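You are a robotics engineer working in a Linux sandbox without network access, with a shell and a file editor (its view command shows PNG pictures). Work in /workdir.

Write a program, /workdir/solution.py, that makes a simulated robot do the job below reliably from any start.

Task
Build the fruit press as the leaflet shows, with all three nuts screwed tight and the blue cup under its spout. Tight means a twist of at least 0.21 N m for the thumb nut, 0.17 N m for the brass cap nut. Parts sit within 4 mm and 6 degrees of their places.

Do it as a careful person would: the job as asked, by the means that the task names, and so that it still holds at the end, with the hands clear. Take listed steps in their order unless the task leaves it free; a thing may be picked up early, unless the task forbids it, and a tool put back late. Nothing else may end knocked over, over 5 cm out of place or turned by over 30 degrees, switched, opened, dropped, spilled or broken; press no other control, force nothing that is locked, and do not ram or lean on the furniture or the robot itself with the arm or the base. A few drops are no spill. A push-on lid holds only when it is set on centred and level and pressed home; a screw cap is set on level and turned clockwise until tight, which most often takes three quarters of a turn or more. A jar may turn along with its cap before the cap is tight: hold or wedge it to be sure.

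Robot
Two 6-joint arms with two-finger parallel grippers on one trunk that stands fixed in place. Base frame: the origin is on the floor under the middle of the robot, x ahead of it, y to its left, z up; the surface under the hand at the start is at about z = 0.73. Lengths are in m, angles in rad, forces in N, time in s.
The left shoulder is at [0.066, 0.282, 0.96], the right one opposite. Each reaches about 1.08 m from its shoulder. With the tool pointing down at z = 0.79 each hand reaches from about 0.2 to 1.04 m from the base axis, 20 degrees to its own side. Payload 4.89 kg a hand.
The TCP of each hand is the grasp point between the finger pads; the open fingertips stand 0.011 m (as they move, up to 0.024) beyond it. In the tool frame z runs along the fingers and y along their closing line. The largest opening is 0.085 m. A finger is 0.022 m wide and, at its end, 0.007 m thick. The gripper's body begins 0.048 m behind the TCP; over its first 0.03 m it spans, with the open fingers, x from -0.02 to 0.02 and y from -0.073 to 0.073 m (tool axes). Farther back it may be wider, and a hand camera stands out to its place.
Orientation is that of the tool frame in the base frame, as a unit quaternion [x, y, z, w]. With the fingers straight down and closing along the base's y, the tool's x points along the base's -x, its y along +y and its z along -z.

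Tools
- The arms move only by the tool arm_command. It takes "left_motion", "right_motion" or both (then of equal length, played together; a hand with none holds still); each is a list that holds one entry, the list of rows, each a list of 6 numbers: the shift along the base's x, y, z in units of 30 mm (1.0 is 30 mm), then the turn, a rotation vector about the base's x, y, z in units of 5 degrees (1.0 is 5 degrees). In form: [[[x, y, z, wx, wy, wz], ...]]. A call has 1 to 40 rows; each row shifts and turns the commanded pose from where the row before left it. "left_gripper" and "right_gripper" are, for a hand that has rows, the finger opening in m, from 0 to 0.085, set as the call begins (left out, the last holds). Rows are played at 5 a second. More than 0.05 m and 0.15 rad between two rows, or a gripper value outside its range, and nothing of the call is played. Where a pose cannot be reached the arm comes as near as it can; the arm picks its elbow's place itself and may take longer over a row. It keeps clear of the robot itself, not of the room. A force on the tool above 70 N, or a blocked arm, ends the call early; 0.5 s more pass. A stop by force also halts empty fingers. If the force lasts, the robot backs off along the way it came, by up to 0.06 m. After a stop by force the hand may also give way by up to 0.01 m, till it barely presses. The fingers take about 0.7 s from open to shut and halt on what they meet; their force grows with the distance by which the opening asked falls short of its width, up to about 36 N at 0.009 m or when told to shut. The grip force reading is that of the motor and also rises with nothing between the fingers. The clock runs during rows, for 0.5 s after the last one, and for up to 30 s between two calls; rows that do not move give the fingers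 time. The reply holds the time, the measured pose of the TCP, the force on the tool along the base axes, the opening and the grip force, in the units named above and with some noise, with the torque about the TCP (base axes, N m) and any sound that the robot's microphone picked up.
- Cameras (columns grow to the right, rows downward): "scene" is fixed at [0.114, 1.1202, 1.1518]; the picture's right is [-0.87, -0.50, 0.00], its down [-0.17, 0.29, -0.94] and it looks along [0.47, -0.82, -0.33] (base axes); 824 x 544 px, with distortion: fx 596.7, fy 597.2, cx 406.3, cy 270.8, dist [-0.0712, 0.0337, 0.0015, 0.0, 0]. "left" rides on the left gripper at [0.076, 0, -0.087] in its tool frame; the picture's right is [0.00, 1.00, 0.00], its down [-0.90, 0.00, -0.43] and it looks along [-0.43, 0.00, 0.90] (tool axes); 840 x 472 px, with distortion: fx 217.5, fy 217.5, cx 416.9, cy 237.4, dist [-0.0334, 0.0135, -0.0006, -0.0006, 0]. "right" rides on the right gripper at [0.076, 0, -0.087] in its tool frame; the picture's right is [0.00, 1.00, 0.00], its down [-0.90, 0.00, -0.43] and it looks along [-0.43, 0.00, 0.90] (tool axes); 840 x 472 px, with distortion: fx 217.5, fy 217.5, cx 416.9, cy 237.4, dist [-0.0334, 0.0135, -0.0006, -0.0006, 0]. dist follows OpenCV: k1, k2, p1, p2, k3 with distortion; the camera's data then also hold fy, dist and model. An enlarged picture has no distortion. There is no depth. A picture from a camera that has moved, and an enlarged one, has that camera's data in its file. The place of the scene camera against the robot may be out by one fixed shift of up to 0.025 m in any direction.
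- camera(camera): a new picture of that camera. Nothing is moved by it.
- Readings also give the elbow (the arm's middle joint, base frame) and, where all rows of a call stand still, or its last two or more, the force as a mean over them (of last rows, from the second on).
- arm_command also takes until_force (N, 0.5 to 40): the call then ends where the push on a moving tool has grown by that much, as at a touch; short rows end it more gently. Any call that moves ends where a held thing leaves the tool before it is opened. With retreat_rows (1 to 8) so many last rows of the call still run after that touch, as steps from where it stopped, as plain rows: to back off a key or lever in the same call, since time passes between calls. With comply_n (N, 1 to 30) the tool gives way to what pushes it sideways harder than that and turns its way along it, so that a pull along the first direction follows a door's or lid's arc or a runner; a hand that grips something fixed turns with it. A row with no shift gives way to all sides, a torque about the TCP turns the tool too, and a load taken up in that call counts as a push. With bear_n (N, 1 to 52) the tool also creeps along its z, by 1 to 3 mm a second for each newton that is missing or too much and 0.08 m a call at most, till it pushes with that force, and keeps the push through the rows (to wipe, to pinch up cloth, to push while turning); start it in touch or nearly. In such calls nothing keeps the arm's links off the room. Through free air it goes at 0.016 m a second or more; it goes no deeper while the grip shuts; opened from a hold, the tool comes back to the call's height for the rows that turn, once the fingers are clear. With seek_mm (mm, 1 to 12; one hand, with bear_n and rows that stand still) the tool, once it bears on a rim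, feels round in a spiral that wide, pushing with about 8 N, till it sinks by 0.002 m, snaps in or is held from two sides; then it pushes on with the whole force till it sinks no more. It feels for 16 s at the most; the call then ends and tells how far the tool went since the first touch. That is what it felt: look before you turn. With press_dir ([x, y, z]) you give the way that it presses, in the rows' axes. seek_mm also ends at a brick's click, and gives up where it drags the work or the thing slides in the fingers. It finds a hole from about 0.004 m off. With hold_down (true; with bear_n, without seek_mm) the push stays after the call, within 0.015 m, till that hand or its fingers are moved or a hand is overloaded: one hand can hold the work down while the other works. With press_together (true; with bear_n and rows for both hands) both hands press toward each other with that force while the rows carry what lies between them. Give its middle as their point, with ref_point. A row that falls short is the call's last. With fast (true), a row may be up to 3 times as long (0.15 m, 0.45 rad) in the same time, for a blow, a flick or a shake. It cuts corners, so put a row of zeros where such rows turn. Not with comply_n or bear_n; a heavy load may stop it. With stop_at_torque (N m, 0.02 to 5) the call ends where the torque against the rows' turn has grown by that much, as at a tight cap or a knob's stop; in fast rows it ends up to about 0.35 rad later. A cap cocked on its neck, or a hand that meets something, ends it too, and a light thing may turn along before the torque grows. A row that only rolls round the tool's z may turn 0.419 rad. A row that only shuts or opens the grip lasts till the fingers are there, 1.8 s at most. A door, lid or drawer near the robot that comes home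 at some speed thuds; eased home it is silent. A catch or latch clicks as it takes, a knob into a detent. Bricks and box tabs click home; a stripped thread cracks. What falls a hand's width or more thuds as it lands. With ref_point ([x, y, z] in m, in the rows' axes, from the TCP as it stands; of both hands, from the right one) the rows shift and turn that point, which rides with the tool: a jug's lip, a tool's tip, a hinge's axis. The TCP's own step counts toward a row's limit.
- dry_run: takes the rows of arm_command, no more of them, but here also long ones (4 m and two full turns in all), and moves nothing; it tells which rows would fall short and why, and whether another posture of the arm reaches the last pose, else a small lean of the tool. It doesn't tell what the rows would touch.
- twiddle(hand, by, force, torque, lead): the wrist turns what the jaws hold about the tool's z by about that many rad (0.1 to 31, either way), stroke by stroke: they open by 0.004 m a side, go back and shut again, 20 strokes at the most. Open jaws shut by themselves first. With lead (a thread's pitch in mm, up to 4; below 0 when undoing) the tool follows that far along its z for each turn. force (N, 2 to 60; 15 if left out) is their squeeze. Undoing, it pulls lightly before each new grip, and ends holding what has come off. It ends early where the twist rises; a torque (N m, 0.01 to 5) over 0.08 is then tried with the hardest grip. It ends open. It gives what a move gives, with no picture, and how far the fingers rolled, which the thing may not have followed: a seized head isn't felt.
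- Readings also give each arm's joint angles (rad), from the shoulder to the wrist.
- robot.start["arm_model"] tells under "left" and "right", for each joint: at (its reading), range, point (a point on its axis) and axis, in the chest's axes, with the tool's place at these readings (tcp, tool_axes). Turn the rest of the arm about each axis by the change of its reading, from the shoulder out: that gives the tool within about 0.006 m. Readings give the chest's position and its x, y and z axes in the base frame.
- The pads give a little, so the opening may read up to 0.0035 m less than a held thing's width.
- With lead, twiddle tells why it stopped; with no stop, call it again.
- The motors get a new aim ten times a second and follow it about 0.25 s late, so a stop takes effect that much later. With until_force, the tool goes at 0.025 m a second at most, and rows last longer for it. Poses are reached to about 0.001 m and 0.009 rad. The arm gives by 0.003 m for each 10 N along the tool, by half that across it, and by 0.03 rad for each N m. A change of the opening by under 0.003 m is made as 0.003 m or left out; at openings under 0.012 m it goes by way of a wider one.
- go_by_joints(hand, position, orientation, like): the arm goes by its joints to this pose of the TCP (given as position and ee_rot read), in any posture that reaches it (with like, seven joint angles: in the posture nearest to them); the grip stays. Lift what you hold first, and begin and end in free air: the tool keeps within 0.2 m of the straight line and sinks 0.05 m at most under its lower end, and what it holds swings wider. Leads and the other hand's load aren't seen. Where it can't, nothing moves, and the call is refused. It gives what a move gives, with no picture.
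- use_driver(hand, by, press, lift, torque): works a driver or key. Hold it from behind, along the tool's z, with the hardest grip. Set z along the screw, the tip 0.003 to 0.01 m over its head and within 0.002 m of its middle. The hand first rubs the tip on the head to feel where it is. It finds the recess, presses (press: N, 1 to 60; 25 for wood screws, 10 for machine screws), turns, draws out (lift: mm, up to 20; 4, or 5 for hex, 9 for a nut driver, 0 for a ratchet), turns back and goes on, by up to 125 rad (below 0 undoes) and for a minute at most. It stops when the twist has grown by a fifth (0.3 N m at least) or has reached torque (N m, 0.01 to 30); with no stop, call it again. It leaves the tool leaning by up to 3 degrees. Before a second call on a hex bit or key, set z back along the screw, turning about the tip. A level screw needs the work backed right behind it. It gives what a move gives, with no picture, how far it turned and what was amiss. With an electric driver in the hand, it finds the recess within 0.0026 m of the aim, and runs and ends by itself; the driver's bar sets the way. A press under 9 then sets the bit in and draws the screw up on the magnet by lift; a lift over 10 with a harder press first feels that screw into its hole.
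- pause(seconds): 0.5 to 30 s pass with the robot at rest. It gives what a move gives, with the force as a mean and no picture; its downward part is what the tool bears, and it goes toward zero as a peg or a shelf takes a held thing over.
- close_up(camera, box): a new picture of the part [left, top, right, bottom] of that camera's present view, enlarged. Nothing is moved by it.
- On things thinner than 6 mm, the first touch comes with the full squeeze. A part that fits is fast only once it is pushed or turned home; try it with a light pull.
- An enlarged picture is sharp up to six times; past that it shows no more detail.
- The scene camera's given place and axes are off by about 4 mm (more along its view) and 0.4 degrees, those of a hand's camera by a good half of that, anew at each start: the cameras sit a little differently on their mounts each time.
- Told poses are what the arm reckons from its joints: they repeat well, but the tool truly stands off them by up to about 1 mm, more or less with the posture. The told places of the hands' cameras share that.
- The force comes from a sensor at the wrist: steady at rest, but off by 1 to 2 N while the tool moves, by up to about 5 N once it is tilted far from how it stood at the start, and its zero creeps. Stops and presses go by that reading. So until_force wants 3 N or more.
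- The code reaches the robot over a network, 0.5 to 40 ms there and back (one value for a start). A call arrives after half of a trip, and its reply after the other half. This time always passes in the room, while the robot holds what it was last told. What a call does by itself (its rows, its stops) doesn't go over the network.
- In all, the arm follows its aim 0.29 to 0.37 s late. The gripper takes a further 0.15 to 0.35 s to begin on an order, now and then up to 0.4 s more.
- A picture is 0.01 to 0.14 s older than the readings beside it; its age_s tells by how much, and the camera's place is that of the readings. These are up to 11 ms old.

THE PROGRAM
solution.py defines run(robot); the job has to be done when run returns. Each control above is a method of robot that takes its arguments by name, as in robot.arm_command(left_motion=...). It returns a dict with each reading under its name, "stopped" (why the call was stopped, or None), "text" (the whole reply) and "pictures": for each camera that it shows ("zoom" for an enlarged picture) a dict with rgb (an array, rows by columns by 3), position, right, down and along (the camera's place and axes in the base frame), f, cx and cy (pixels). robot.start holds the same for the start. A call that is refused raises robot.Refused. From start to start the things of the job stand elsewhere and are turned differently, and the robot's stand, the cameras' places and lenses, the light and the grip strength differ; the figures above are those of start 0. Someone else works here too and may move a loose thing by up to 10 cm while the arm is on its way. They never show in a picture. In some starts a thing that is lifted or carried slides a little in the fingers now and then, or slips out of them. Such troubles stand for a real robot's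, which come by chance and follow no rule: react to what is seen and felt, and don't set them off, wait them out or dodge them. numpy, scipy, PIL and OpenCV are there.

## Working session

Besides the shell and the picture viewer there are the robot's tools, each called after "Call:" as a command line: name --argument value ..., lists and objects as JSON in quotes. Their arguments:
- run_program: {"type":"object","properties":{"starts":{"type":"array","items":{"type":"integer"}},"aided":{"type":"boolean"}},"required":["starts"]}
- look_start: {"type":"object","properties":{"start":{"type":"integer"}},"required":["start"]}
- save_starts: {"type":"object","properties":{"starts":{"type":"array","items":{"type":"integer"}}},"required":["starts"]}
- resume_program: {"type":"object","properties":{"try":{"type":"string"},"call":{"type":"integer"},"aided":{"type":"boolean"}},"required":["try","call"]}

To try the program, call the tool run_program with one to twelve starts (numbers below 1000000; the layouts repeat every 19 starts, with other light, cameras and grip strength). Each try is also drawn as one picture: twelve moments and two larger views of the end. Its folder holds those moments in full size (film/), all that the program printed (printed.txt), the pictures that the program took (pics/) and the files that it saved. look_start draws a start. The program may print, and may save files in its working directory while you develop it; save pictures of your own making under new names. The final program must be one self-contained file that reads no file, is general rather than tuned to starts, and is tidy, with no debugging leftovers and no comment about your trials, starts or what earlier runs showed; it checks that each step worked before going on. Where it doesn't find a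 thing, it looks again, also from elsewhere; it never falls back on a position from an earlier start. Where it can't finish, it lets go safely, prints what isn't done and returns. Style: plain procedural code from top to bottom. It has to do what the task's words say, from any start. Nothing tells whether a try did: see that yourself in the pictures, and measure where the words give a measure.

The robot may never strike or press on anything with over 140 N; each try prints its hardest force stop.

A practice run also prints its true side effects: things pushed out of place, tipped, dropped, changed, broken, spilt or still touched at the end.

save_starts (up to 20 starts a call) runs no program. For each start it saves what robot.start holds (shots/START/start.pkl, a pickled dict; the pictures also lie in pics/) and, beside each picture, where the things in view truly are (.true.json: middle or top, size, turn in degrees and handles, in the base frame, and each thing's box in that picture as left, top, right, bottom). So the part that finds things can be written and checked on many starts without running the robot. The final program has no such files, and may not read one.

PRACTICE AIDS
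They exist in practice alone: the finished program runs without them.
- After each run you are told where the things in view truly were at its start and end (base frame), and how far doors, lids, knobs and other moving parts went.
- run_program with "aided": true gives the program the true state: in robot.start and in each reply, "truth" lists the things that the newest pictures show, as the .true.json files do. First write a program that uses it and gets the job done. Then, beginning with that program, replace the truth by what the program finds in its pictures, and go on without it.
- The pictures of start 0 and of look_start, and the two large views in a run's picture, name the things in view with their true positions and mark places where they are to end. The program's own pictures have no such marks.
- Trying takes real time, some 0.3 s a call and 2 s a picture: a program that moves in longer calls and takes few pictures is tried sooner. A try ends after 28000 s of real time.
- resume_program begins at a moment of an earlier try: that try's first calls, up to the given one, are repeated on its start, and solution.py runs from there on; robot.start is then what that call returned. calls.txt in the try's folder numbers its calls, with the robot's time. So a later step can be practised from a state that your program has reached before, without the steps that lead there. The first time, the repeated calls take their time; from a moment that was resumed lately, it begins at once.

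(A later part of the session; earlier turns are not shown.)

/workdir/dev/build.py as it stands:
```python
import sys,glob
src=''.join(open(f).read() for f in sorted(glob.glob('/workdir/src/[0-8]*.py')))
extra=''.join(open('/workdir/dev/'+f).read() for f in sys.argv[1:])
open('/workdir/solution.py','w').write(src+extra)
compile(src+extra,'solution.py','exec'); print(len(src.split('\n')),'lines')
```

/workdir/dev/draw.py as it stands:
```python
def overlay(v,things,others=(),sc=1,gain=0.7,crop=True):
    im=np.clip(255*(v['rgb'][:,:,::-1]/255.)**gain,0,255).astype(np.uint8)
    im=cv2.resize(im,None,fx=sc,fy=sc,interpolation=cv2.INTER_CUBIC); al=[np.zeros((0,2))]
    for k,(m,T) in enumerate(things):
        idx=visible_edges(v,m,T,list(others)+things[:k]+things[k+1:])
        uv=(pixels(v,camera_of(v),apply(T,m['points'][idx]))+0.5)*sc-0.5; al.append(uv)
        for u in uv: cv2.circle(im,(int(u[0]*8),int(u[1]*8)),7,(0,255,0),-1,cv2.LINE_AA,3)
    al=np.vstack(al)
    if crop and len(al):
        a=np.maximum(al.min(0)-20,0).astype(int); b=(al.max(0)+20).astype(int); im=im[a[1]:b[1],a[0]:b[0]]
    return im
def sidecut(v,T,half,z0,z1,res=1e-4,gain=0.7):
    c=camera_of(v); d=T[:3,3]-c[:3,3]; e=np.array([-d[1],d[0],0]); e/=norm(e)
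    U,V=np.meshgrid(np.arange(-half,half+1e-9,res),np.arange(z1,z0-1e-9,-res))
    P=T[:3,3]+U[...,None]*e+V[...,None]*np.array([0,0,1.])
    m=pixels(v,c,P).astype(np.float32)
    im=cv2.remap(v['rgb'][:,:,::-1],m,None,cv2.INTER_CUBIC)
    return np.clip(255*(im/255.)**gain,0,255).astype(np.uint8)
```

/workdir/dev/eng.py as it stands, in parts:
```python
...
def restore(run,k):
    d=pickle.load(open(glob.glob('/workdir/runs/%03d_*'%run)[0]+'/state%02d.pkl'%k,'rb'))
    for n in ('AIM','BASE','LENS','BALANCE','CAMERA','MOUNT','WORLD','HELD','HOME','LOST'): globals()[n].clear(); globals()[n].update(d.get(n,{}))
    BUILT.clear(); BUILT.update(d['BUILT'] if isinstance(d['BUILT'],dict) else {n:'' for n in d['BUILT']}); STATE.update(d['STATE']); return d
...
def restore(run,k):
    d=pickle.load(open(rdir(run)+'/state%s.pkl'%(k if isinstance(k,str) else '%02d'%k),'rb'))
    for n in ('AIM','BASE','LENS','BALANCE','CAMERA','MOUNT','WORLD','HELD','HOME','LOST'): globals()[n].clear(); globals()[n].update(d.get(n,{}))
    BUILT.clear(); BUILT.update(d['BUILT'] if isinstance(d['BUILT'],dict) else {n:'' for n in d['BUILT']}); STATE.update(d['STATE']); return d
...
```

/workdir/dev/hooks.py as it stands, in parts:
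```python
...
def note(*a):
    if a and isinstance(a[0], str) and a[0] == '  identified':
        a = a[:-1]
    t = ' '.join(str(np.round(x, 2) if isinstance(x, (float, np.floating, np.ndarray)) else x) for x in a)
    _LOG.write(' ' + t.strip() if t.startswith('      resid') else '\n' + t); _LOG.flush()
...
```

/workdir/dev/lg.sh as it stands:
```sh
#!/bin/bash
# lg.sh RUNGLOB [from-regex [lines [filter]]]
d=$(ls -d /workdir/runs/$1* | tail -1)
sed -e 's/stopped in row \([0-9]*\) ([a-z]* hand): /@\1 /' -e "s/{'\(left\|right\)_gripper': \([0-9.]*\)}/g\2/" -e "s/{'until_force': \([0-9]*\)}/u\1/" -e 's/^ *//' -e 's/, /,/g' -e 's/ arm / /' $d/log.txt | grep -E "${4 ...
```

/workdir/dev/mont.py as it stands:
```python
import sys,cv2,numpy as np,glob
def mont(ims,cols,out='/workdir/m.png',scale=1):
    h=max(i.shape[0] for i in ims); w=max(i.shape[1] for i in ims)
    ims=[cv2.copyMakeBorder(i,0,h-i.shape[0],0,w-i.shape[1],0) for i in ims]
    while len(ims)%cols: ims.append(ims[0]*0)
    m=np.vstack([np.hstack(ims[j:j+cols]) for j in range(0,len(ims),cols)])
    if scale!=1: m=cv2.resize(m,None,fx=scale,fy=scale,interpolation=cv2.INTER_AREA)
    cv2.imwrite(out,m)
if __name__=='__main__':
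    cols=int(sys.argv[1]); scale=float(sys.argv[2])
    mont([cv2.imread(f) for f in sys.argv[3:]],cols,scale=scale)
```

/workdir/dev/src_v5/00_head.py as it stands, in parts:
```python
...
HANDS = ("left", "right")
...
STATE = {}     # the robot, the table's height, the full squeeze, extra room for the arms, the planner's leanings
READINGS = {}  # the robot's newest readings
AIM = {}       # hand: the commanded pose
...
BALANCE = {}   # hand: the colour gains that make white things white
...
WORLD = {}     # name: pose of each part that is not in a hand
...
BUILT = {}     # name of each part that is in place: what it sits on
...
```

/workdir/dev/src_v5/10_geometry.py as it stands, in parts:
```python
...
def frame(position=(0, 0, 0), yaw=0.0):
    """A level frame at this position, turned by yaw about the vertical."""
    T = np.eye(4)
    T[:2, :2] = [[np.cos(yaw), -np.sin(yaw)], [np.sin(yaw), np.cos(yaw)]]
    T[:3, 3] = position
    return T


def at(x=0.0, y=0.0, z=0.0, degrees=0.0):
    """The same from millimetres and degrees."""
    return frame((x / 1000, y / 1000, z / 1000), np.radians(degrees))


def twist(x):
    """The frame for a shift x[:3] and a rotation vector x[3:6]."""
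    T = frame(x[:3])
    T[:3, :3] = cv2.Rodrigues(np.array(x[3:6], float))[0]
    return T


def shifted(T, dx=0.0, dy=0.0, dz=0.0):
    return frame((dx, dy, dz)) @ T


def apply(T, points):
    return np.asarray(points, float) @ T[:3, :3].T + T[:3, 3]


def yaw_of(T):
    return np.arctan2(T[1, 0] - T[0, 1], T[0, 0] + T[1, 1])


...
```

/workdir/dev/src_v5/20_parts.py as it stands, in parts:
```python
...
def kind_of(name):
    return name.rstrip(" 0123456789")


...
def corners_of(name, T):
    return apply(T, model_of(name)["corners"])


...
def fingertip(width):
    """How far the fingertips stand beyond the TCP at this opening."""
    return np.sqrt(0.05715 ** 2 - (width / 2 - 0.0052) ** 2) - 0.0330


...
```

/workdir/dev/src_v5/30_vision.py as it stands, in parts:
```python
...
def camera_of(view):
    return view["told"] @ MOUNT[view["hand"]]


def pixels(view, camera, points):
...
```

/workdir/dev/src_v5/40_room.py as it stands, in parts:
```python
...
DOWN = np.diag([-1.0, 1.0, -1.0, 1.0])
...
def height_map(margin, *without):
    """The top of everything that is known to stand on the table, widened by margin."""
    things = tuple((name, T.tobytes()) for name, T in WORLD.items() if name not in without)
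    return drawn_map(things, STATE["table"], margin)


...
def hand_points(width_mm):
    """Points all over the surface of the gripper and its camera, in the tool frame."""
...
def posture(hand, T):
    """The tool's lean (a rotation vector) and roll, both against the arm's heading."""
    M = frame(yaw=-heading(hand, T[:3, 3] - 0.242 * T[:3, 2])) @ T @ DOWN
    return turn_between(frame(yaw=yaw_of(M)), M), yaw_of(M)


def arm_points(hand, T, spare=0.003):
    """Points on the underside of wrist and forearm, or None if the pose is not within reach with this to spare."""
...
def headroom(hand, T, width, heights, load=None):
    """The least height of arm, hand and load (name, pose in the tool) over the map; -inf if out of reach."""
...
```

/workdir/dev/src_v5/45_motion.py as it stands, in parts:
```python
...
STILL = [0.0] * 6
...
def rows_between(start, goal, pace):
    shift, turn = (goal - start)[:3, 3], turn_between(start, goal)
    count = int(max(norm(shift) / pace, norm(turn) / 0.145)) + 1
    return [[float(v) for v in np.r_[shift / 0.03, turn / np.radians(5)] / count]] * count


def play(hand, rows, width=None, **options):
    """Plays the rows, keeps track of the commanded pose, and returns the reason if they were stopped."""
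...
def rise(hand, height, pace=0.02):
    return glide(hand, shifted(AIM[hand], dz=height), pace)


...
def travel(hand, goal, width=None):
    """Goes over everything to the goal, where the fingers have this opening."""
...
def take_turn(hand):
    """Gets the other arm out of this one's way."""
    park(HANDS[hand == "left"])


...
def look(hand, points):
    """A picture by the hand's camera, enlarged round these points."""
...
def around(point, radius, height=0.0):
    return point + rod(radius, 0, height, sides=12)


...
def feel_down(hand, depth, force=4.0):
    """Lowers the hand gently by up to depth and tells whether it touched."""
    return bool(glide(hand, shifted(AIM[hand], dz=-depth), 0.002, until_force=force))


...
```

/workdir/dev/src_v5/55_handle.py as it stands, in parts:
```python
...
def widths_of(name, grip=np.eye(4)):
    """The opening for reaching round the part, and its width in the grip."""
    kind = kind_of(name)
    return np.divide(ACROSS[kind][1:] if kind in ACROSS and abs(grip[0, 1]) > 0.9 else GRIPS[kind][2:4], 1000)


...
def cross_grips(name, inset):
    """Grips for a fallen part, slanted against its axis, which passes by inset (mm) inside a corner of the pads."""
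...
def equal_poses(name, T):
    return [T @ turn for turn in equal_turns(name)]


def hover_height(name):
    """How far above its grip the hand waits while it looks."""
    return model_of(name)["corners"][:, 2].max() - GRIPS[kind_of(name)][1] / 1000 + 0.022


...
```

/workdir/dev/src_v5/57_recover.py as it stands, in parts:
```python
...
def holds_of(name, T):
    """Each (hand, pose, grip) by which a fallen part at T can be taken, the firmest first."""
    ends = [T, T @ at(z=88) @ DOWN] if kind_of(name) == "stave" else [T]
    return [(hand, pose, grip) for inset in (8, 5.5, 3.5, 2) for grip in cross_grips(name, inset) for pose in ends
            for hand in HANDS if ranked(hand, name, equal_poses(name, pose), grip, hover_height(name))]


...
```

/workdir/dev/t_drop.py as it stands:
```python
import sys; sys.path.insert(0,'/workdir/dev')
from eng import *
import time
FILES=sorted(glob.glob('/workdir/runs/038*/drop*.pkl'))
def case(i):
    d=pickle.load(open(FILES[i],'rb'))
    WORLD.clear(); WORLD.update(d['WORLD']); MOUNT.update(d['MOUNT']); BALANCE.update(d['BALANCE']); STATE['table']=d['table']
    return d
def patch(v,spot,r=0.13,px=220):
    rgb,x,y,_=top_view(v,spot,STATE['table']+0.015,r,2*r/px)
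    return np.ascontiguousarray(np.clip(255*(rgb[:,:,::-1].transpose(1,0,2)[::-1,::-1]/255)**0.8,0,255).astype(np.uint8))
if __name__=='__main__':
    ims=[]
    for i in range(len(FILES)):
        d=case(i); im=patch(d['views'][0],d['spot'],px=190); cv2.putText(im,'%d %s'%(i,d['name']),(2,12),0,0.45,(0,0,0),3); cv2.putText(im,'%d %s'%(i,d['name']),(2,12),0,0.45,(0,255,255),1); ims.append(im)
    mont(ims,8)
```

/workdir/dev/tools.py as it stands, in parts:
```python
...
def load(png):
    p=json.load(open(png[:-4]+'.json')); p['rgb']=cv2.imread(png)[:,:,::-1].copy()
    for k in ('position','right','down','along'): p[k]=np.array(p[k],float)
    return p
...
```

View /workdir/m.png

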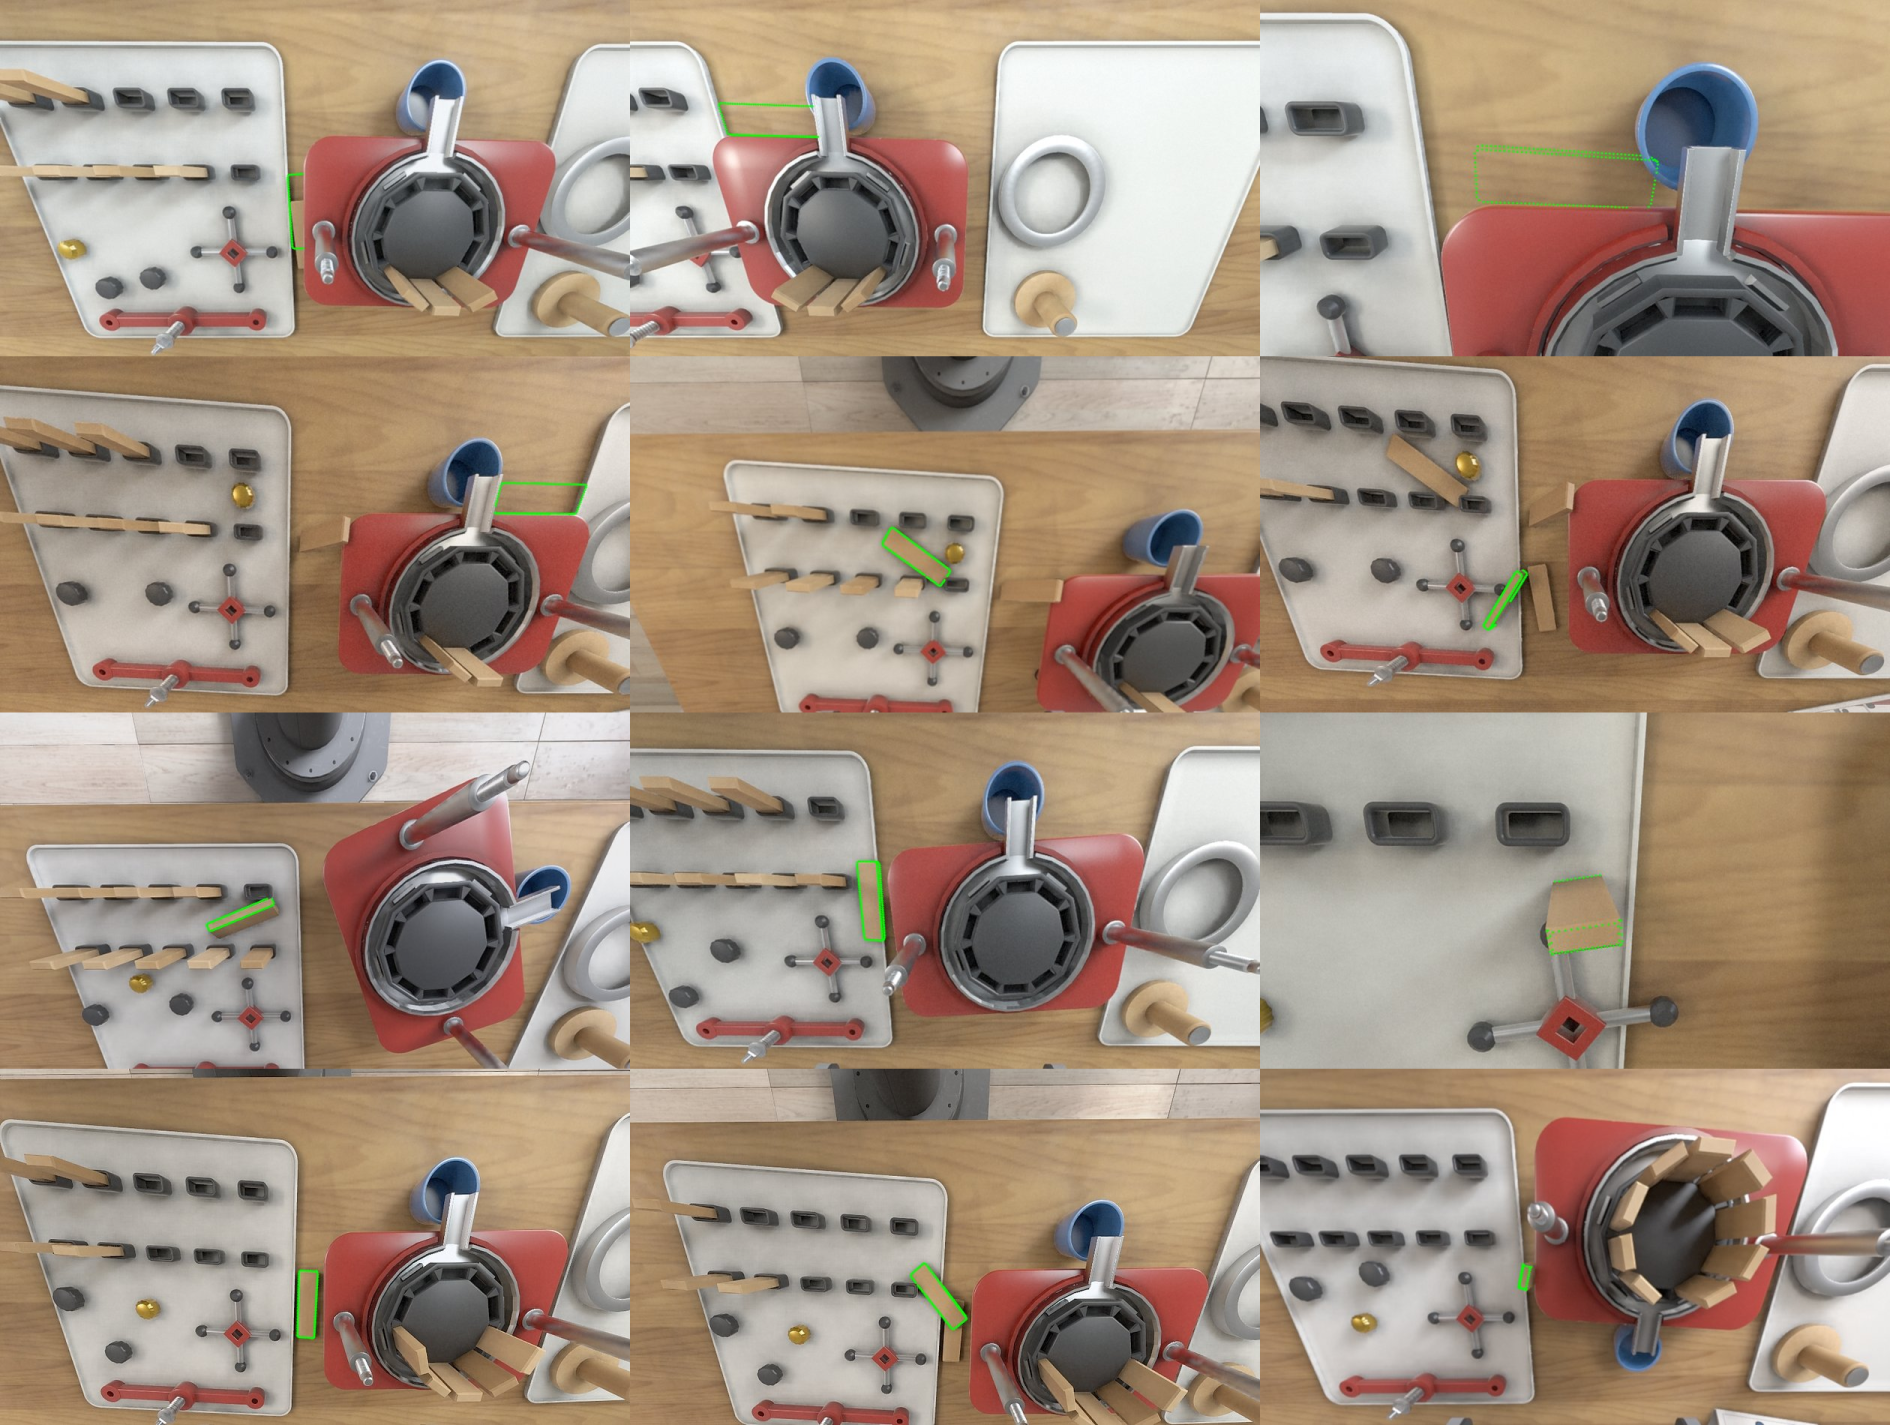

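```bash
cd /workdir && cat > dev/t_why.py <<'E'
from eng import *
import time
for run,st in (('053_start86','S393'),('053_start88','S352'),('053_start91','S342'),('053_start82','S420'),('053_start92','S412')):
    restore(run,st)
    print('=====',run,'stand',np.round(WORLD['stand'][:3,3],3),np.degrees(yaw_of(WORLD['stand'])).round())
    for name in [n for n in WORLD if kind_of(n)=='stave' and n not in BUILT]:
        T=WORLD[name]; t0=time.time(); H=holds_of(name,T)
        print(name,np.round(apply(T,(0,0,.044)),3),'x',np.round(T[:3,0],2),'z',np.round(T[:3,2],2),len(H),'%.1fs'%(time.time()-t0))
        from collections import Counter; why=Counter()
        for inset in (8,5.5,3.5,2):
          for grip in cross_grips(name,inset):
            for pose in equal_poses(name,T)+equal_poses(name,T@at(z=88)@DOWN):
              for hand in HANDS:
                wide,narrow=widths_of(name,grip); G=pose@grip; bottom=corners_of(name,pose)[:,2].min()
                if G[2,2]>-0.45: continue
                if apply(G, hand_points(round(narrow * 1000)))[:, 2].min() < bottom + 0.0007: why['below']+=1; continue
                if arm_points(hand,shifted(G,dz=hover_height(name)),0.01) is None: why['reach']+=1; continue
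                if headroom(hand,G,wide,height_map(0.002,name))<0: why['tight']+=1; continue
                if headroom(hand,G,0,height_map(0,name))<=-0.002: why['closed']+=1; continue
                why['ok']+=1
        print('   ',dict(why))
E
cd dev && python t_why.py; python - <<'E'
import pickle,glob
d=pickle.load(open(sorted(glob.glob('/workdir/runs/053_start82/id*.pkl'))[-1],'rb'))
for t in d['truth']:
    if 'stave' in str(t.get('name')): print(t)
E
```

```text
===== 053_start86 stand [0.472 0.144 0.73 ] -158.0
stave 9 [ 0.452 -0.074  0.747] x [ 0.53  0.19 -0.82] z [ 0.34 -0.94 -0.  ] 0 1.2s
    {'below': 896, 'reach': 54, 'tight': 202}
===== 053_start88 stand [0.494 0.248 0.73 ] -86.0
stave 9 [0.462 0.085 0.742] x [-0.01 -0.98 -0.19] z [-1.    0.01 -0.  ] 0 0.7s
    {'below': 656, 'tight': 48}
===== 053_start91 stand [0.515 0.255 0.73 ] -90.0
stave 2 [0.51  0.106 0.735] x [-0.06 -1.   -0.02] z [-1.    0.06 -0.  ] 0 1.1s
    {'below': 552, 'tight': 136, 'reach': 16}
stave 6 [0.462 0.088 0.743] x [-0.63  0.78  0.07] z [0.78 0.62 0.07] 0 1.1s
    {'below': 530, 'tight': 176, 'reach': 62}
===== 053_start82 stand [0.616 0.201 0.729] -90.0
stave 4 [ 0.6   -0.323  0.734] x [ 0.06  1.   -0.02] z [ 1.   -0.06  0.  ] 66 1.0s
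    {'below': 552, 'reach': 76, 'ok': 66, 'tight': 10}
stave 7 [ 0.509 -0.086  0.739] x [ 0.81 -0.58  0.03] z [-0.58 -0.81 -0.  ] 0 1.0s
    {'below': 552, 'tight': 147, 'reach': 5}
stave 6 [0.652 0.037 0.734] x [ 0.13 -0.99 -0.01] z [-0.99 -0.13 -0.  ] 0 1.0s
    {'below': 552, 'tight': 127, 'reach': 25}
stave 2 [ 0.65  -0.012  0.749] x [-0.   -0.09  1.  ] z [-0.81  0.59  0.05] 123 1.9s
    {'tight': 232, 'below': 266, 'reach': 147, 'ok': 123}
===== 053_start92 stand [0.543 0.247 0.73 ] 86.0
stave 0 [0.578 0.109 0.775] x [-0.96  0.27 -0.  ] z [0.   0.01 1.  ] 114 2.6s
    {'tight': 500, 'reach': 146, 'ok': 114, 'below': 264}
{'name': 'wooden stave', 'centre': [0.664, 0.2, 0.853], 'size': [0.024, 0.009, 0.088], 'yaw': -90.0, 'tilt': 0, 'foot_top_z': [0.809, 0.897]}
{'name': 'wooden stave', 'centre': [0.654, 0.172, 0.853], 'size': [0.024, 0.009, 0.088], 'yaw': 54.0, 'tilt': 0, 'foot_top_z': [0.809, 0.897]}
{'name': 'wooden stave', 'centre': [0.509, -0.085, 0.739], 'size': [0.024, 0.009, 0.088], 'yaw': -35.0, 'tilt': 90, 'foot_top_z': [0.735, 0.744]}
{'name': 'wooden stave', 'centre': [0.652, 0.036, 0.734], 'size': [0.024, 0.009, 0.088], 'yaw': 97.0, 'tilt': 90, 'foot_top_z': [0.73, 0.739]}
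{'name': 'wooden stave', 'centre': [0.459, -0.255, 0.779], 'size': [0.024, 0.009, 0.088], 'yaw': -93.0, 'tilt': 0, 'foot_top_z': [0.735, 0.823]}
{'name': 'wooden stave', 'centre': [0.546, 0.052, 0.771], 'size': [0.024, 0.009, 0.088], 'yaw': 175.0, 'tilt': 34, 'foot_top_z': [0.729, 0.812]}
{'name': 'wooden stave', 'centre': [0.654, 0.23, 0.853], 'size': [0.024, 0.009, 0.088], 'yaw': -55.0, 'tilt': 0, 'foot_top_z': [0.809, 0.897]}
{'name': 'wooden stave', 'centre': [0.65, -0.012, 0.749], 'size': [0.024, 0.009, 0.088], 'yaw': 87.0, 'tilt': 93, 'foot_top_z': [0.735, 0.764]}
{'name': 'wooden stave', 'centre': [0.532, -0.203, 0.779], 'size': [0.024, 0.009, 0.088], 'yaw': -93.0, 'tilt': 0, 'foot_top_z': [0.735, 0.823]}
{'name': 'wooden stave', 'centre': [0.529, -0.259, 0.779], 'size': [0.024, 0.009, 0.088], 'yaw': -93.0, 'tilt': 0, 'foot_top_z': [0.735, 0.823]}
```

```bash
cd /workdir && cat > dev/ds.py <<'E'
from eng import *
def load_case(f):
    d=pickle.load(open(f,'rb'))
    for n in ('WORLD','LOST','BUILT','HOME','MOUNT','BALANCE'): globals()[n].clear(); globals()[n].update(d[n])
    STATE['table']=d['table']
    return d
NAMES={'stave':'stave','hoop':'hoop','pan':'pan','floor':'floor','plunger':'plunger','cup':'cup'}
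def true_of(d):
    k=kind_of(d['name'])
    if k not in NAMES or not d['truth']: return []
    known=[corners_of(n,T).mean(0) for n,T in d['WORLD'].items() if kind_of(n)==k]
    return [t for t in d['truth'] if k in t['name'] and 'holder' not in t['name'] and all(norm(t['centre']-m)>0.008 for m in known)]
if __name__=='__main__':
  for f in sorted(glob.glob('/workdir/runs/053_*/id*.pkl')):
    d=load_case(f)
    if kind_of(d['name'])!='stave': continue
    ts=true_of(d); q,T=d['res'][0] if d['res'] else (0,np.eye(4))
    print(f[14:],'wide' if not d['guesses'] else 'clos','q%.2f'%q,[(t['centre'],t['tilt'],'off %.0f'%(1000*norm(apply(T,(0,0,.044))-t['centre'])),'d %.0f'%(1000*norm(d['places'][0][0]-t['centre'][:2]))) for t in ts])
E
cd dev && python ds.py | cut -c1-190 | grep -v "start89/id0[34][2-9]"; sed -n 1,30p t_id.py
```

```text
053_start80/id0185.pkl wide q0.49 [([0.565, 0.112, 0.734], 90, 'off 31', 'd 43')]
053_start80/id0191.pkl clos q0.40 [([0.565, 0.112, 0.734], 90, 'off 54', 'd 30')]
053_start80/id0197.pkl wide q0.55 [([0.565, 0.112, 0.734], 90, 'off 154', 'd 241')]
053_start80/id0203.pkl clos q0.25 [([0.565, 0.112, 0.734], 90, 'off 149', 'd 140')]
053_start80/id0211.pkl wide q0.00 [([0.565, 0.112, 0.734], 90, 'off 351', 'd 206')]
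053_start80/id0218.pkl wide q0.00 [([0.565, 0.112, 0.734], 90, 'off 319', 'd 249')]
053_start80/id0317.pkl wide q0.78 [([0.565, 0.112, 0.734], 90, 'off 191', 'd 134'), ([0.451, -0.035, 0.779], 0, 'off 2', 'd 63')]
053_start80/id0324.pkl clos q0.70 [([0.565, 0.112, 0.734], 90, 'off 190', 'd 186'), ([0.451, -0.035, 0.779], 0, 'off 1', 'd 1')]
053_start82/id0146.pkl wide q0.52 [([0.468, -0.087, 0.779], 0, 'off 1', 'd 47')]
053_start82/id0152.pkl clos q0.65 [([0.468, -0.087, 0.779], 0, 'off 1', 'd 1')]
053_start82/id0192.pkl wide q0.48 [([0.546, 0.052, 0.771], 34, 'off 210', 'd 31')]
053_start82/id0198.pkl clos q0.32 [([0.546, 0.052, 0.771], 34, 'off 208', 'd 207')]
053_start82/id0204.pkl wide q0.37 [([0.546, 0.052, 0.771], 34, 'off 107', 'd 214')]
053_start82/id0210.pkl clos q0.34 [([0.546, 0.052, 0.771], 34, 'off 99', 'd 96')]
053_start82/id0217.pkl wide q0.41 [([0.546, 0.052, 0.771], 34, 'off 382', 'd 230')]
053_start82/id0223.pkl clos q0.37 [([0.546, 0.052, 0.771], 34, 'off 381', 'd 380')]
053_start82/id0229.pkl wide q0.00 [([0.546, 0.052, 0.771], 34, 'off 197', 'd 200')]
053_start82/id0249.pkl wide q0.87 [([0.509, -0.085, 0.739], 90, 'off 2', 'd 36'), ([0.546, 0.052, 0.771], 34, 'off 147', 'd 107')]
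053_start82/id0255.pkl clos q0.76 [([0.509, -0.085, 0.739], 90, 'off 1', 'd 1'), ([0.546, 0.052, 0.771], 34, 'off 146', 'd 143')]
053_start82/id0295.pkl wide q0.75 [([0.652, 0.036, 0.734], 90, 'off 1', 'd 103'), ([0.546, 0.052, 0.771], 34, 'off 114', 'd 109')]
053_start82/id0301.pkl clos q0.80 [([0.652, 0.036, 0.734], 90, 'off 1', 'd 1'), ([0.546, 0.052, 0.771], 34, 'off 113', 'd 108')]
053_start82/id0320.pkl wide q0.83 [([0.546, 0.052, 0.771], 34, 'off 125', 'd 65'), ([0.65, -0.012, 0.749], 93, 'off 2', 'd 101')]
053_start82/id0327.pkl clos q0.82 [([0.546, 0.052, 0.771], 34, 'off 124', 'd 123'), ([0.65, -0.012, 0.749], 93, 'off 1', 'd 2')]
053_start82/id0347.pkl wide q0.60 [([0.546, 0.052, 0.771], 34, 'off 255', 'd 159'), ([0.532, -0.203, 0.779], 0, 'off 1', 'd 100')]
053_start82/id0353.pkl clos q0.63 [([0.546, 0.052, 0.771], 34, 'off 256', 'd 255'), ([0.532, -0.203, 0.779], 0, 'off 1', 'd 1')]
053_start83/id0265.pkl wide q0.63 [([0.488, -0.231, 0.779], 1, 'off 3', 'd 97')]
053_start83/id0271.pkl clos q0.71 [([0.488, -0.231, 0.779], 1, 'off 2', 'd 3')]
053_start83/id0331.pkl wide q0.00 [([0.552, -0.025, 0.743], 85, 'off 322', 'd 185')]
053_start83/id0337.pkl wide q0.50 [([0.552, -0.025, 0.743], 85, 'off 321', 'd 405')]
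053_start83/id0343.pkl clos q0.37 [([0.552, -0.025, 0.743], 85, 'off 328', 'd 321')]
053_start83/id0350.pkl wide q0.90 [([0.552, -0.025, 0.743], 85, 'off 2', 'd 39')]
053_start83/id0356.pkl clos q0.76 [([0.552, -0.025, 0.743], 85, 'off 2', 'd 2')]
053_start83/id0385.pkl wide q0.74 [([0.55, 0.5, 0.779], 180, 'off 1', 'd 1')]
053_start83/id0391.pkl clos q0.72 [([0.55, 0.5, 0.779], 180, 'off 0', 'd 0')]
053_start86/id0125.pkl wide q0.76 [([0.451, -0.075, 0.747], 90, 'off 7', 'd 89')]
053_start86/id0133.pkl clos q0.76 [([0.451, -0.075, 0.747], 90, 'off 1', 'd 6')]
053_start86/id0293.pkl wide q0.36 [([0.514, 0.042, 0.742], 90, 'off 291', 'd 152')]
053_start86/id0299.pkl clos q0.37 [([0.514, 0.042, 0.742], 90, 'off 289', 'd 291')]
053_start86/id0306.pkl wide q0.68 [([0.514, 0.042, 0.742], 90, 'off 2', 'd 77')]
053_start86/id0313.pkl clos q0.51 [([0.514, 0.042, 0.742], 90, 'off 0', 'd 2')]
053_start86/id0363.pkl wide q0.76 [([0.4, 0.499, 0.779], 0, 'off 0', 'd 1')]
053_start86/id0369.pkl clos q0.80 [([0.4, 0.499, 0.779], 0, 'off 0', 'd 0')]
053_start88/id0150.pkl wide q0.85 [([0.463, 0.085, 0.742], 90, 'off 1', 'd 92')]
053_start88/id0156.pkl clos q0.81 [([0.463, 0.085, 0.742], 90, 'off 1', 'd 1')]
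053_start89/id0128.pkl wide q0.60 [([0.419, 0.001, 0.779], 0, 'off 2', 'd 53')]
053_start89/id0134.pkl clos q0.66 [([0.419, 0.001, 0.779], 0, 'off 1', 'd 2')]
053_start89/id0213.pkl wide q0.60 [([0.484, 0.088, 0.774], 0, 'off 1', 'd 77')]
053_start89/id0219.pkl clos q0.64 [([0.484, 0.088, 0.774], 0, 'off 1', 'd 1')]
053_start89/id0278.pkl wide q0.40 [([0.519, 0.021, 0.779], 4, 'off 348', 'd 106')]
053_start89/id0284.pkl clos q0.30 [([0.519, 0.021, 0.779], 4, 'off 341', 'd 347')]
053_start89/id0290.pkl wide q0.45 [([0.519, 0.021, 0.779], 4, 'off 236', 'd 325')]
053_start89/id0296.pkl clos q0.22 [([0.519, 0.021, 0.779], 4, 'off 246', 'd 215')]
053_start89/id0304.pkl wide q0.65 [([0.519, 0.021, 0.779], 4, 'off 2', 'd 116')]
053_start89/id0312.pkl clos q0.67 [([0.519, 0.021, 0.779], 4, 'off 1', 'd 2')]
053_start89/id0402.pkl clos q0.66 [([0.519, 0.021, 0.779], 4, 'off 1', 'd 1')]
053_start89/id0414.pkl wide q0.68 [([0.519, 0.021, 0.779], 4, 'off 1', 'd 1')]
053_start90/id0138.pkl wide q0.49 [([0.336, 0.011, 0.004], 90, 'off 835', 'd 182')]
053_start90/id0144.pkl clos q0.33 [([0.336, 0.011, 0.004], 90, 'off 837', 'd 282')]
053_start90/id0151.pkl wide q0.36 [([0.336, 0.011, 0.004], 90, 'off 754', 'd 92')]
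053_start90/id0158.pkl clos q0.09 [([0.336, 0.011, 0.004], 90, 'off 832', 'd 185')]
053_start90/id0164.pkl wide q0.53 [([0.336, 0.011, 0.004], 90, 'off 867', 'd 393')]
053_start90/id0170.pkl clos q0.30 [([0.336, 0.011, 0.004], 90, 'off 889', 'd 449')]
053_start90/id0176.pkl wide q0.00 [([0.336, 0.011, 0.004], 90, 'off 739', 'd 272')]
053_start90/id0182.pkl wide q0.00 [([0.336, 0.011, 0.004], 90, 'off 888', 'd 383')]
053_start90/id0189.pkl wide q0.46 [([0.336, 0.011, 0.004], 90, 'off 865', 'd 312')]
053_start90/id0195.pkl clos q0.39 [([0.336, 0.011, 0.004], 90, 'off 845', 'd 397')]
053_start90/id0347.pkl wide q0.78 [([0.336, 0.011, 0.004], 90, 'off 762', 'd 172'), ([0.494, 0.002, 0.75], 94, 'off 2', 'd 134')]
053_start90/id0353.pkl clos q0.78 [([0.336, 0.011, 0.004], 90, 'off 762', 'd 157'), ([0.494, 0.002, 0.75], 94, 'off 1', 'd 2')]
053_start90/id0421.pkl wide q0.72 [([0.336, 0.011, 0.004], 90, 'off 837', 'd 326'), ([0.65, 0.101, 0.774], 0, 'off 2', 'd 1')]
053_start90/id0427.pkl clos q0.71 [([0.336, 0.011, 0.004], 90, 'off 836', 'd 326'), ([0.65, 0.101, 0.774], 0, 'off 0', 'd 2')]
053_start91/id0164.pkl wide q0.64 [([0.452, 0.043, 0.779], 0, 'off 2', 'd 18')]
053_start91/id0170.pkl clos q0.65 [([0.452, 0.043, 0.779], 0, 'off 0', 'd 1')]
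053_start91/id0249.pkl wide q0.64 [([0.51, 0.106, 0.734], 90, 'off 1', 'd 40')]
053_start91/id0255.pkl clos q0.81 [([0.51, 0.106, 0.734], 90, 'off 1', 'd 0')]
053_start91/id0272.pkl wide q0.84 [([0.462, 0.088, 0.743], 86, 'off 1', 'd 28')]
053_start91/id0278.pkl clos q0.75 [([0.462, 0.088, 0.743], 86, 'off 1', 'd 0')]
053_start92/id0241.pkl wide q0.66 [([0.54, -0.009, 0.779], 0, 'off 3', 'd 44')]
053_start92/id0249.pkl clos q0.74 [([0.54, -0.009, 0.779], 0, 'off 1', 'd 2')]
053_start92/id0406.pkl wide q0.54 [([0.578, 0.109, 0.774], 0, 'off 2', 'd 51')]
053_start92/id0412.pkl clos q0.58 [([0.578, 0.109, 0.774], 0, 'off 1', 'd 1')]
from t_drop import *
idx=[int(a) for a in sys.argv[2:]] or range(len(FILES))
if sys.argv[1] in '01' and len(sys.argv)==2: idx=idx[int(sys.argv[1])::2]
for i in idx:
    d=case(i); views=[dict(v,fields={}) for v in d['views']]; t0=time.time(); name=d['name']
    st=WORLD["stand"][:2,3]; res=identify(views,name,[(d["spot"],0.15,TRAY_TOP)]+[(st,0.12,0.07)]*int(norm(d["spot"]-st)<0.2))
    s='%d %s %.0fs '%(i,name,time.time()-t0)
    for q,T in res[:3]: s+=' | %.2f %s t%.0f'%(q,((apply(T,model_of(name)['corners'].mean(0))-np.r_[d['spot'],STATE['table']])*1000).round().astype(int),np.degrees(tilt_of(T)))
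    print(s,flush=True)
    pickle.dump(res,open('/tmp/id%d.pkl'%i,'wb'))
```

```bash
cd /workdir/dev && cat > t_chroma.py <<'E'
from ds import *
from mont import mont
ims=[]
for f in ('053_start80/id0185','053_start82/id0192','053_start91/id0249','053_start89/id0213'):
    d=load_case('/workdir/runs/'+f+'.pkl'); t=true_of(d)[0]
    row=[]
    for v in d['views']:
        uv=pixels(v,camera_of(v),np.array(t['centre'])).astype(int)
        rgb=cv2.GaussianBlur(v['rgb'].astype('f'),(0,0),0.8)*BALANCE[v['hand']]
        pad=cv2.copyMakeBorder(rgb,200,200,200,200,0); c=pad[uv[1]+200-110:uv[1]+200+110,uv[0]+200-110:uv[0]+200+110]
        l=np.log(c+6); ch=np.clip((l[...,0]-l[...,2]-0.3)/0.8*255,0,255).astype(np.uint8)
        row+=[np.clip(c[:,:,::-1],0,255).astype(np.uint8),cv2.applyColorMap(ch,cv2.COLORMAP_TURBO)]
    ims+=row
mont(ims,6,scale=1.4)
E
python t_chroma.py
```

```text
(no output)
```

View /workdir/m.png

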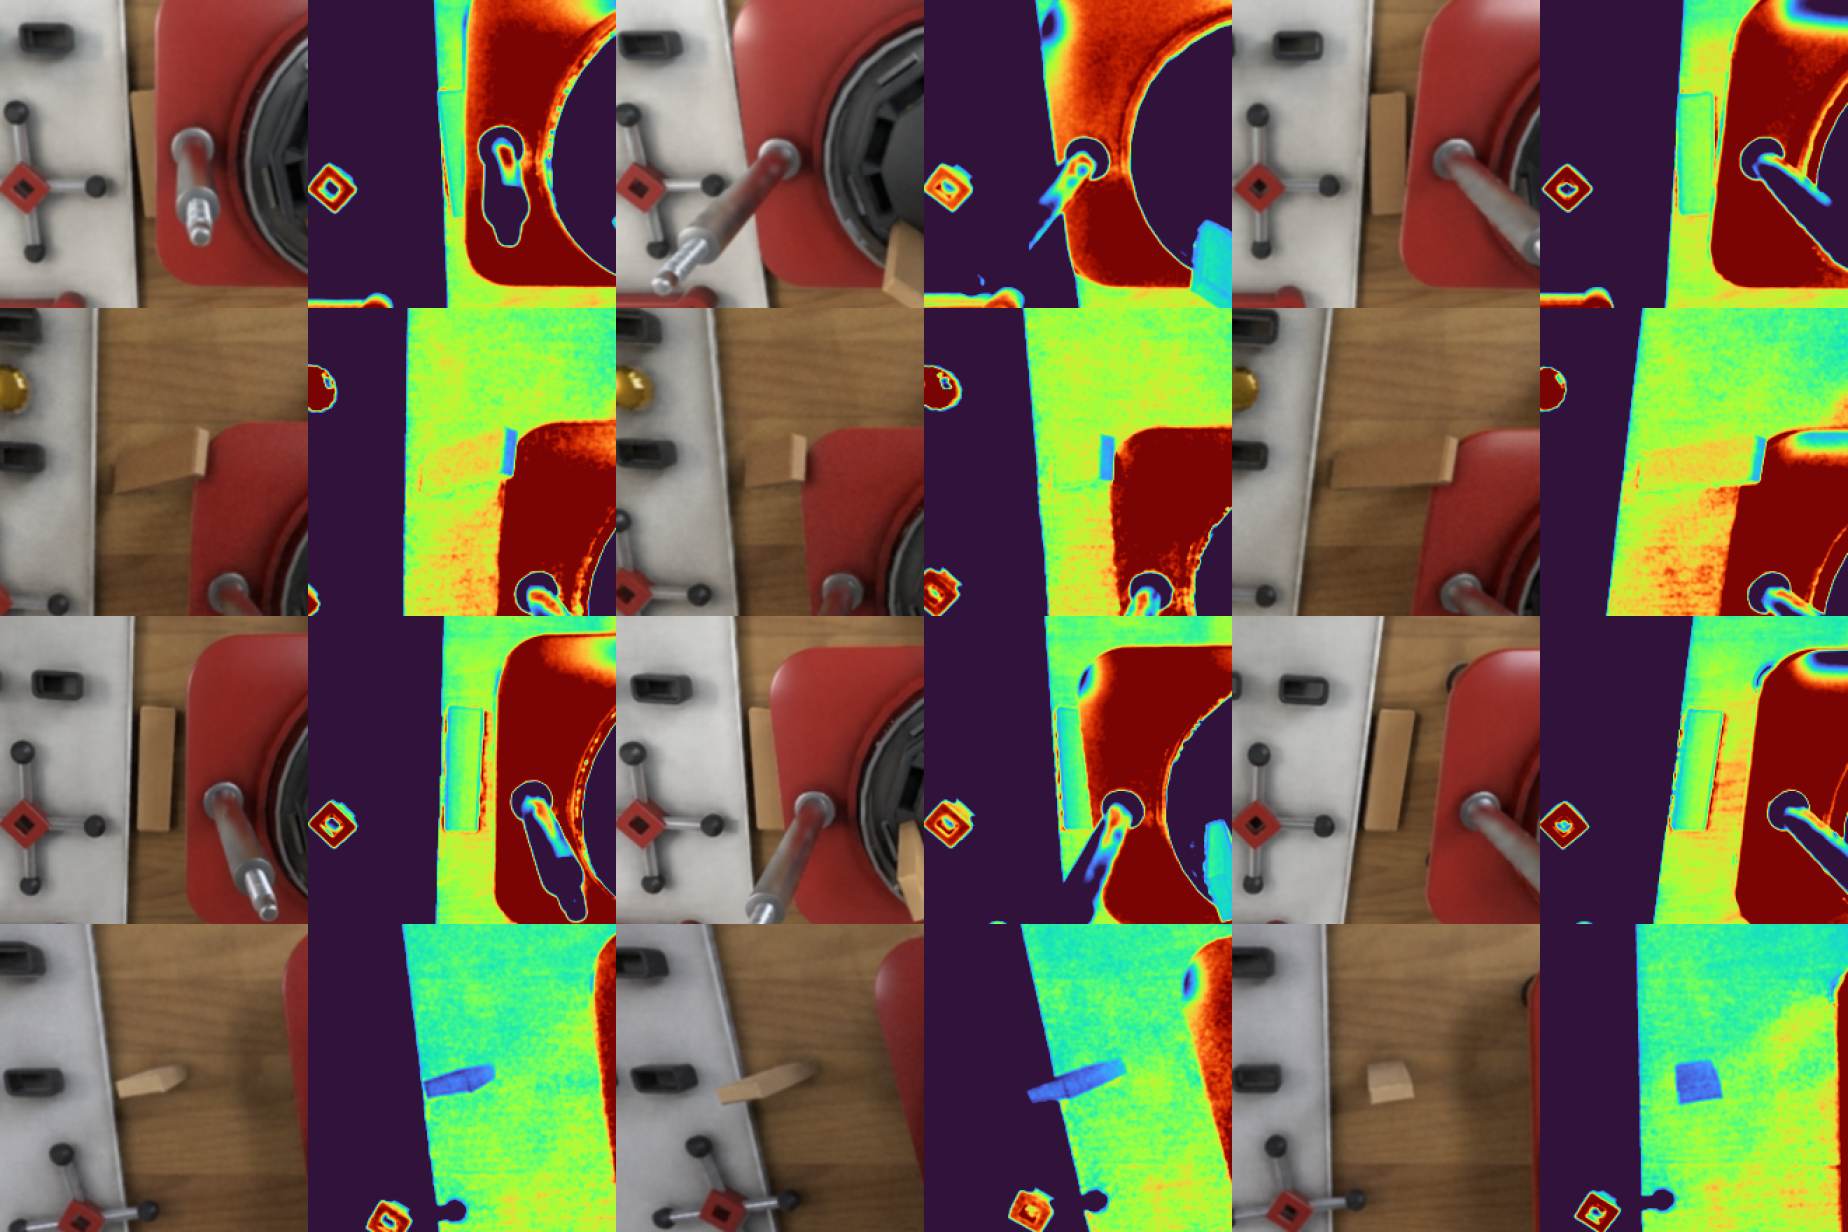

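```bash
cd /workdir && cat > dev/p_drag.py <<'E'
def _tr(h, spot):
    look(h, around(np.r_[spot, 0.74], 0.12, 0.02))
    note('   truth', [(t['centre'], t['yaw'], t['tilt']) for t in READINGS['truth'] if 'stave' in t['name'] and t['tilt'] > 20 and t['tilt'] < 160 and norm(np.array(t['centre'][:2]) - spot) < 0.07])
def _drag(hand, name, along, shift, force, lean=0.0, bear=True):
    T = WORLD[name]; p = apply(T, (0, 0, along)); p[2] = corners_of(name, T)[:, 2].max()
    take_turn(hand)
    G = frame(p, np.pi / 2 * 1) @ twist((0, 0, 0, 0, lean, 0)) @ frame((0, 0, fingertip(0))) @ DOWN
    if abs(posture(hand, G)[1]) > 2: G = G @ frame(yaw=np.pi)
    G = shifted(G, dz=p[2] - apply(G, hand_points(0))[:, 2].min())
    note('headroom', headroom(hand, G, 0, height_map(0.002, name)) * 1000)
    travel(hand, shifted(G, dz=0.02), 0); _tr(hand, p[:2])
    feel_down(hand, 0.03, force)
    rows = rows_between(AIM[hand], shifted(AIM[hand], *shift), 0.004) + [STILL]
    if bear: play(hand, rows, bear_n=force, press_dir=[0, 0, -1])
    else: play(hand, rows)
    rise(hand, 0.03, 0.01); _tr(hand, p[:2] + shift)
    WORLD[name] = shifted(T, *shift)
_drag('right', 'stave 6', 0.044, (0.03, 0.004), 5)
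_drag('right', 'stave 6', 0.060, (0.03, 0.004), 4, 0, False)
_drag('right', 'stave 6', 0.075, (0.04, 0.012), 6, 0.5)
_drag('right', 'stave 7', 0.044, (0.0, -0.04), 6)
E
echo '{"first":9,"last":-1,"from":"053_start82","state":"S420","post":"p_drag.py"}' > dev/cfg.json && python dev/build.py hooks.py x_steps.py && grep -n "^42[01] " runs/053_start82/calls.txt
```

```text
1837 lines
420:420 1257.9 s close_up
421:421 1260.5 s arm_command
```

Call:
resume_program --try "053_start82" --call 420 --aided true

```text
start 82: the program ran to its end; ended at 1307 s after 26 calls; force stops 0; side effects: none; picture: runs/054_start82/film.png
truly, at the start (base frame, m): fruit press stand middle [0.615, 0.201, 0.846], turned -90.0 degrees; tasting cup middle [0.447, 0.489, 0.762], turned 84.0 degrees; juice pan middle [0.662, 0.583, 0.746], turned -90.0 degrees; basket floor middle [0.492, 0.603, 0.745], turned -90.0 degrees; wooden stave middle [0.471, -0.031, 0.779], turned -93.0 degrees; wooden stave middle [0.468, -0.087, 0.779], turned -93.0 degrees; wooden stave middle [0.465, -0.143, 0.779], turned -93.0 degrees; wooden stave middle [0.462, -0.199, 0.779], turned -93.0 degrees; wooden stave middle [0.459, -0.255, 0.779], turned -93.0 degrees; wooden stave middle [0.541, -0.035, 0.779], turned -93.0 degrees; wooden stave middle [0.538, -0.091, 0.779], turned -93.0 degrees; wooden stave middle [0.535, -0.147, 0.779], turned -93.0 degrees; wooden stave middle [0.532, -0.203, 0.779], turned -93.0 degrees; wooden stave middle [0.529, -0.259, 0.779], turned -93.0 degrees; basket hoop middle [0.565, 0.427, 0.745], turned -90.0 degrees; press plunger middle [0.707, 0.42, 0.78], turned -90.0 degrees
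truly, at the end (base frame, m): fruit press stand middle [0.615, 0.201, 0.846], turned -90.0 degrees; tasting cup middle [0.49, 0.2, 0.757], turned 54.0 degrees; juice pan middle [0.593, 0.201, 0.811], turned -90.0 degrees; basket floor middle [0.614, 0.2, 0.814], turned 162.0 degrees; wooden stave middle [0.664, 0.2, 0.853], turned -90.0 degrees; wooden stave middle [0.654, 0.171, 0.853], turned 54.0 degrees; wooden stave middle [0.51, -0.086, 0.739], turned -36.0 degrees; wooden stave middle [0.678, 0.04, 0.734], turned 97.0 degrees; wooden stave middle [0.63, 0.247, 0.853], turned -18.0 degrees; wooden stave middle [0.546, 0.052, 0.771], turned 174.0 degrees; wooden stave middle [0.654, 0.23, 0.853], turned -55.0 degrees; wooden stave middle [0.65, -0.012, 0.749], turned 87.0 degrees; wooden stave middle [0.63, 0.153, 0.853], turned -162.0 degrees; wooden stave middle [0.599, 0.247, 0.853], turned 18.0 degrees; basket hoop middle [0.565, 0.427, 0.745], turned -90.0 degrees; press plunger middle [0.707, 0.42, 0.78], turned -90.0 degrees
```

```bash
cd /workdir && W=230 dev/lg.sh 054 . 60
```

```text
STEP 9 after call 420 real 731
headroom 9.51
#421 1260s r n=2 g0.0 [0.5548,-0.0849,1.0103] F [1.9,1.3,1.8] w 0.0 26.3 
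#422 1265s r n=21  [0.6526,0.0372,0.7831] F [1.6,1.5,1.2] w 0.0 25.5 
truth [([0.652,0.036,0.734],97.0,90),([0.65,-0.012,0.749],87.0,93)]
#424 1268s r n=18 u5 [0.6526,0.0372,0.7625] F [1.4,1.1,1.2] w 0.0 25.5 @14 TOUCH
#425 1271s r n=9 {'bear_n': 5,'press_dir': [0,0,-1]} [0.6829,0.0408,0.7623] F [-0.8,-0.2,7.1] w 0.0 22.2 
#426 1273s r n=5  [0.6825,0.0412,0.791] F [1.7,0.6,1.4] w 0.0 25.9 
truth [([0.676,0.039,0.734],97.0,90),([0.65,-0.012,0.749],87.0,93)]
headroom 9.51
#428 1276s r n=13  [0.6663,0.039,0.7819] F [1.5,0.7,1.5] w 0.0 25.7 
truth [([0.676,0.039,0.734],97.0,90),([0.65,-0.012,0.749],87.0,93)]
#430 1279s r n=18 u4 [0.6662,0.0388,0.7624] F [1.3,1.7,2.6] w 0.0 26.1 @13 TOUCH
#431 1282s r n=9  [0.6971,0.043,0.7625] F [1.4,0.8,1.1] w 0.0 25.9 
#432 1283s r n=5  [0.6969,0.0429,0.7924] F [1.8,1.1,0.5] w 0.0 26.0 
truth [([0.678,0.04,0.734],97.0,90)]
headroom -151.73
#434 1288s r n=19  [0.6817,0.0507,0.7871] F [1.2,-2.3,9.5] w 0.0 25.8 
#435 1289s r n=2  [0.6818,0.0507,0.7871] F [0.9,-2.5,9.7] w 0.0 25.5 
truth [([0.678,0.04,0.734],97.0,90),([0.65,-0.012,0.749],87.0,93)]
#437 1290s r n=18 u6 [0.6818,0.0506,0.7868] F [1.6,-0.7,1.9] w 0.0 25.4 @4 TOUCH
#438 1293s r n=12 {'bear_n': 6,'press_dir': [0,0,-1]} [0.7206,0.0641,0.7871] F [-1.9,1.1,6.1] w 0.0 25.9 
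#439 1295s r n=5  [0.7209,0.0636,0.8152] F [1.6,1.9,0.2] w 0.0 26.0 
truth [([0.678,0.04,0.734],97.0,90)]
headroom 14.2
#441 1299s r n=18  [0.5093,-0.0857,0.7869] F [1.6,1.2,1.6] w 0.0 25.4 
truth [([0.509,-0.085,0.739],-35.0,90)]
#443 1302s r n=18 u6 [0.5093,-0.0858,0.7676] F [1.6,0.4,1.0] w 0.0 25.8 @13 TOUCH
#444 1305s r n=12 {'bear_n': 6,'press_dir': [0,0,-1]} [0.5093,-0.1253,0.7658] F [2.1,1.0,1.1] w 0.0 25.3 
#445 1307s r n=5  [0.5091,-0.1252,0.7961] F [1.9,0.7,0.7] w 0.0 26.0 
truth [([0.51,-0.086,0.739],-36.0,90)]
```

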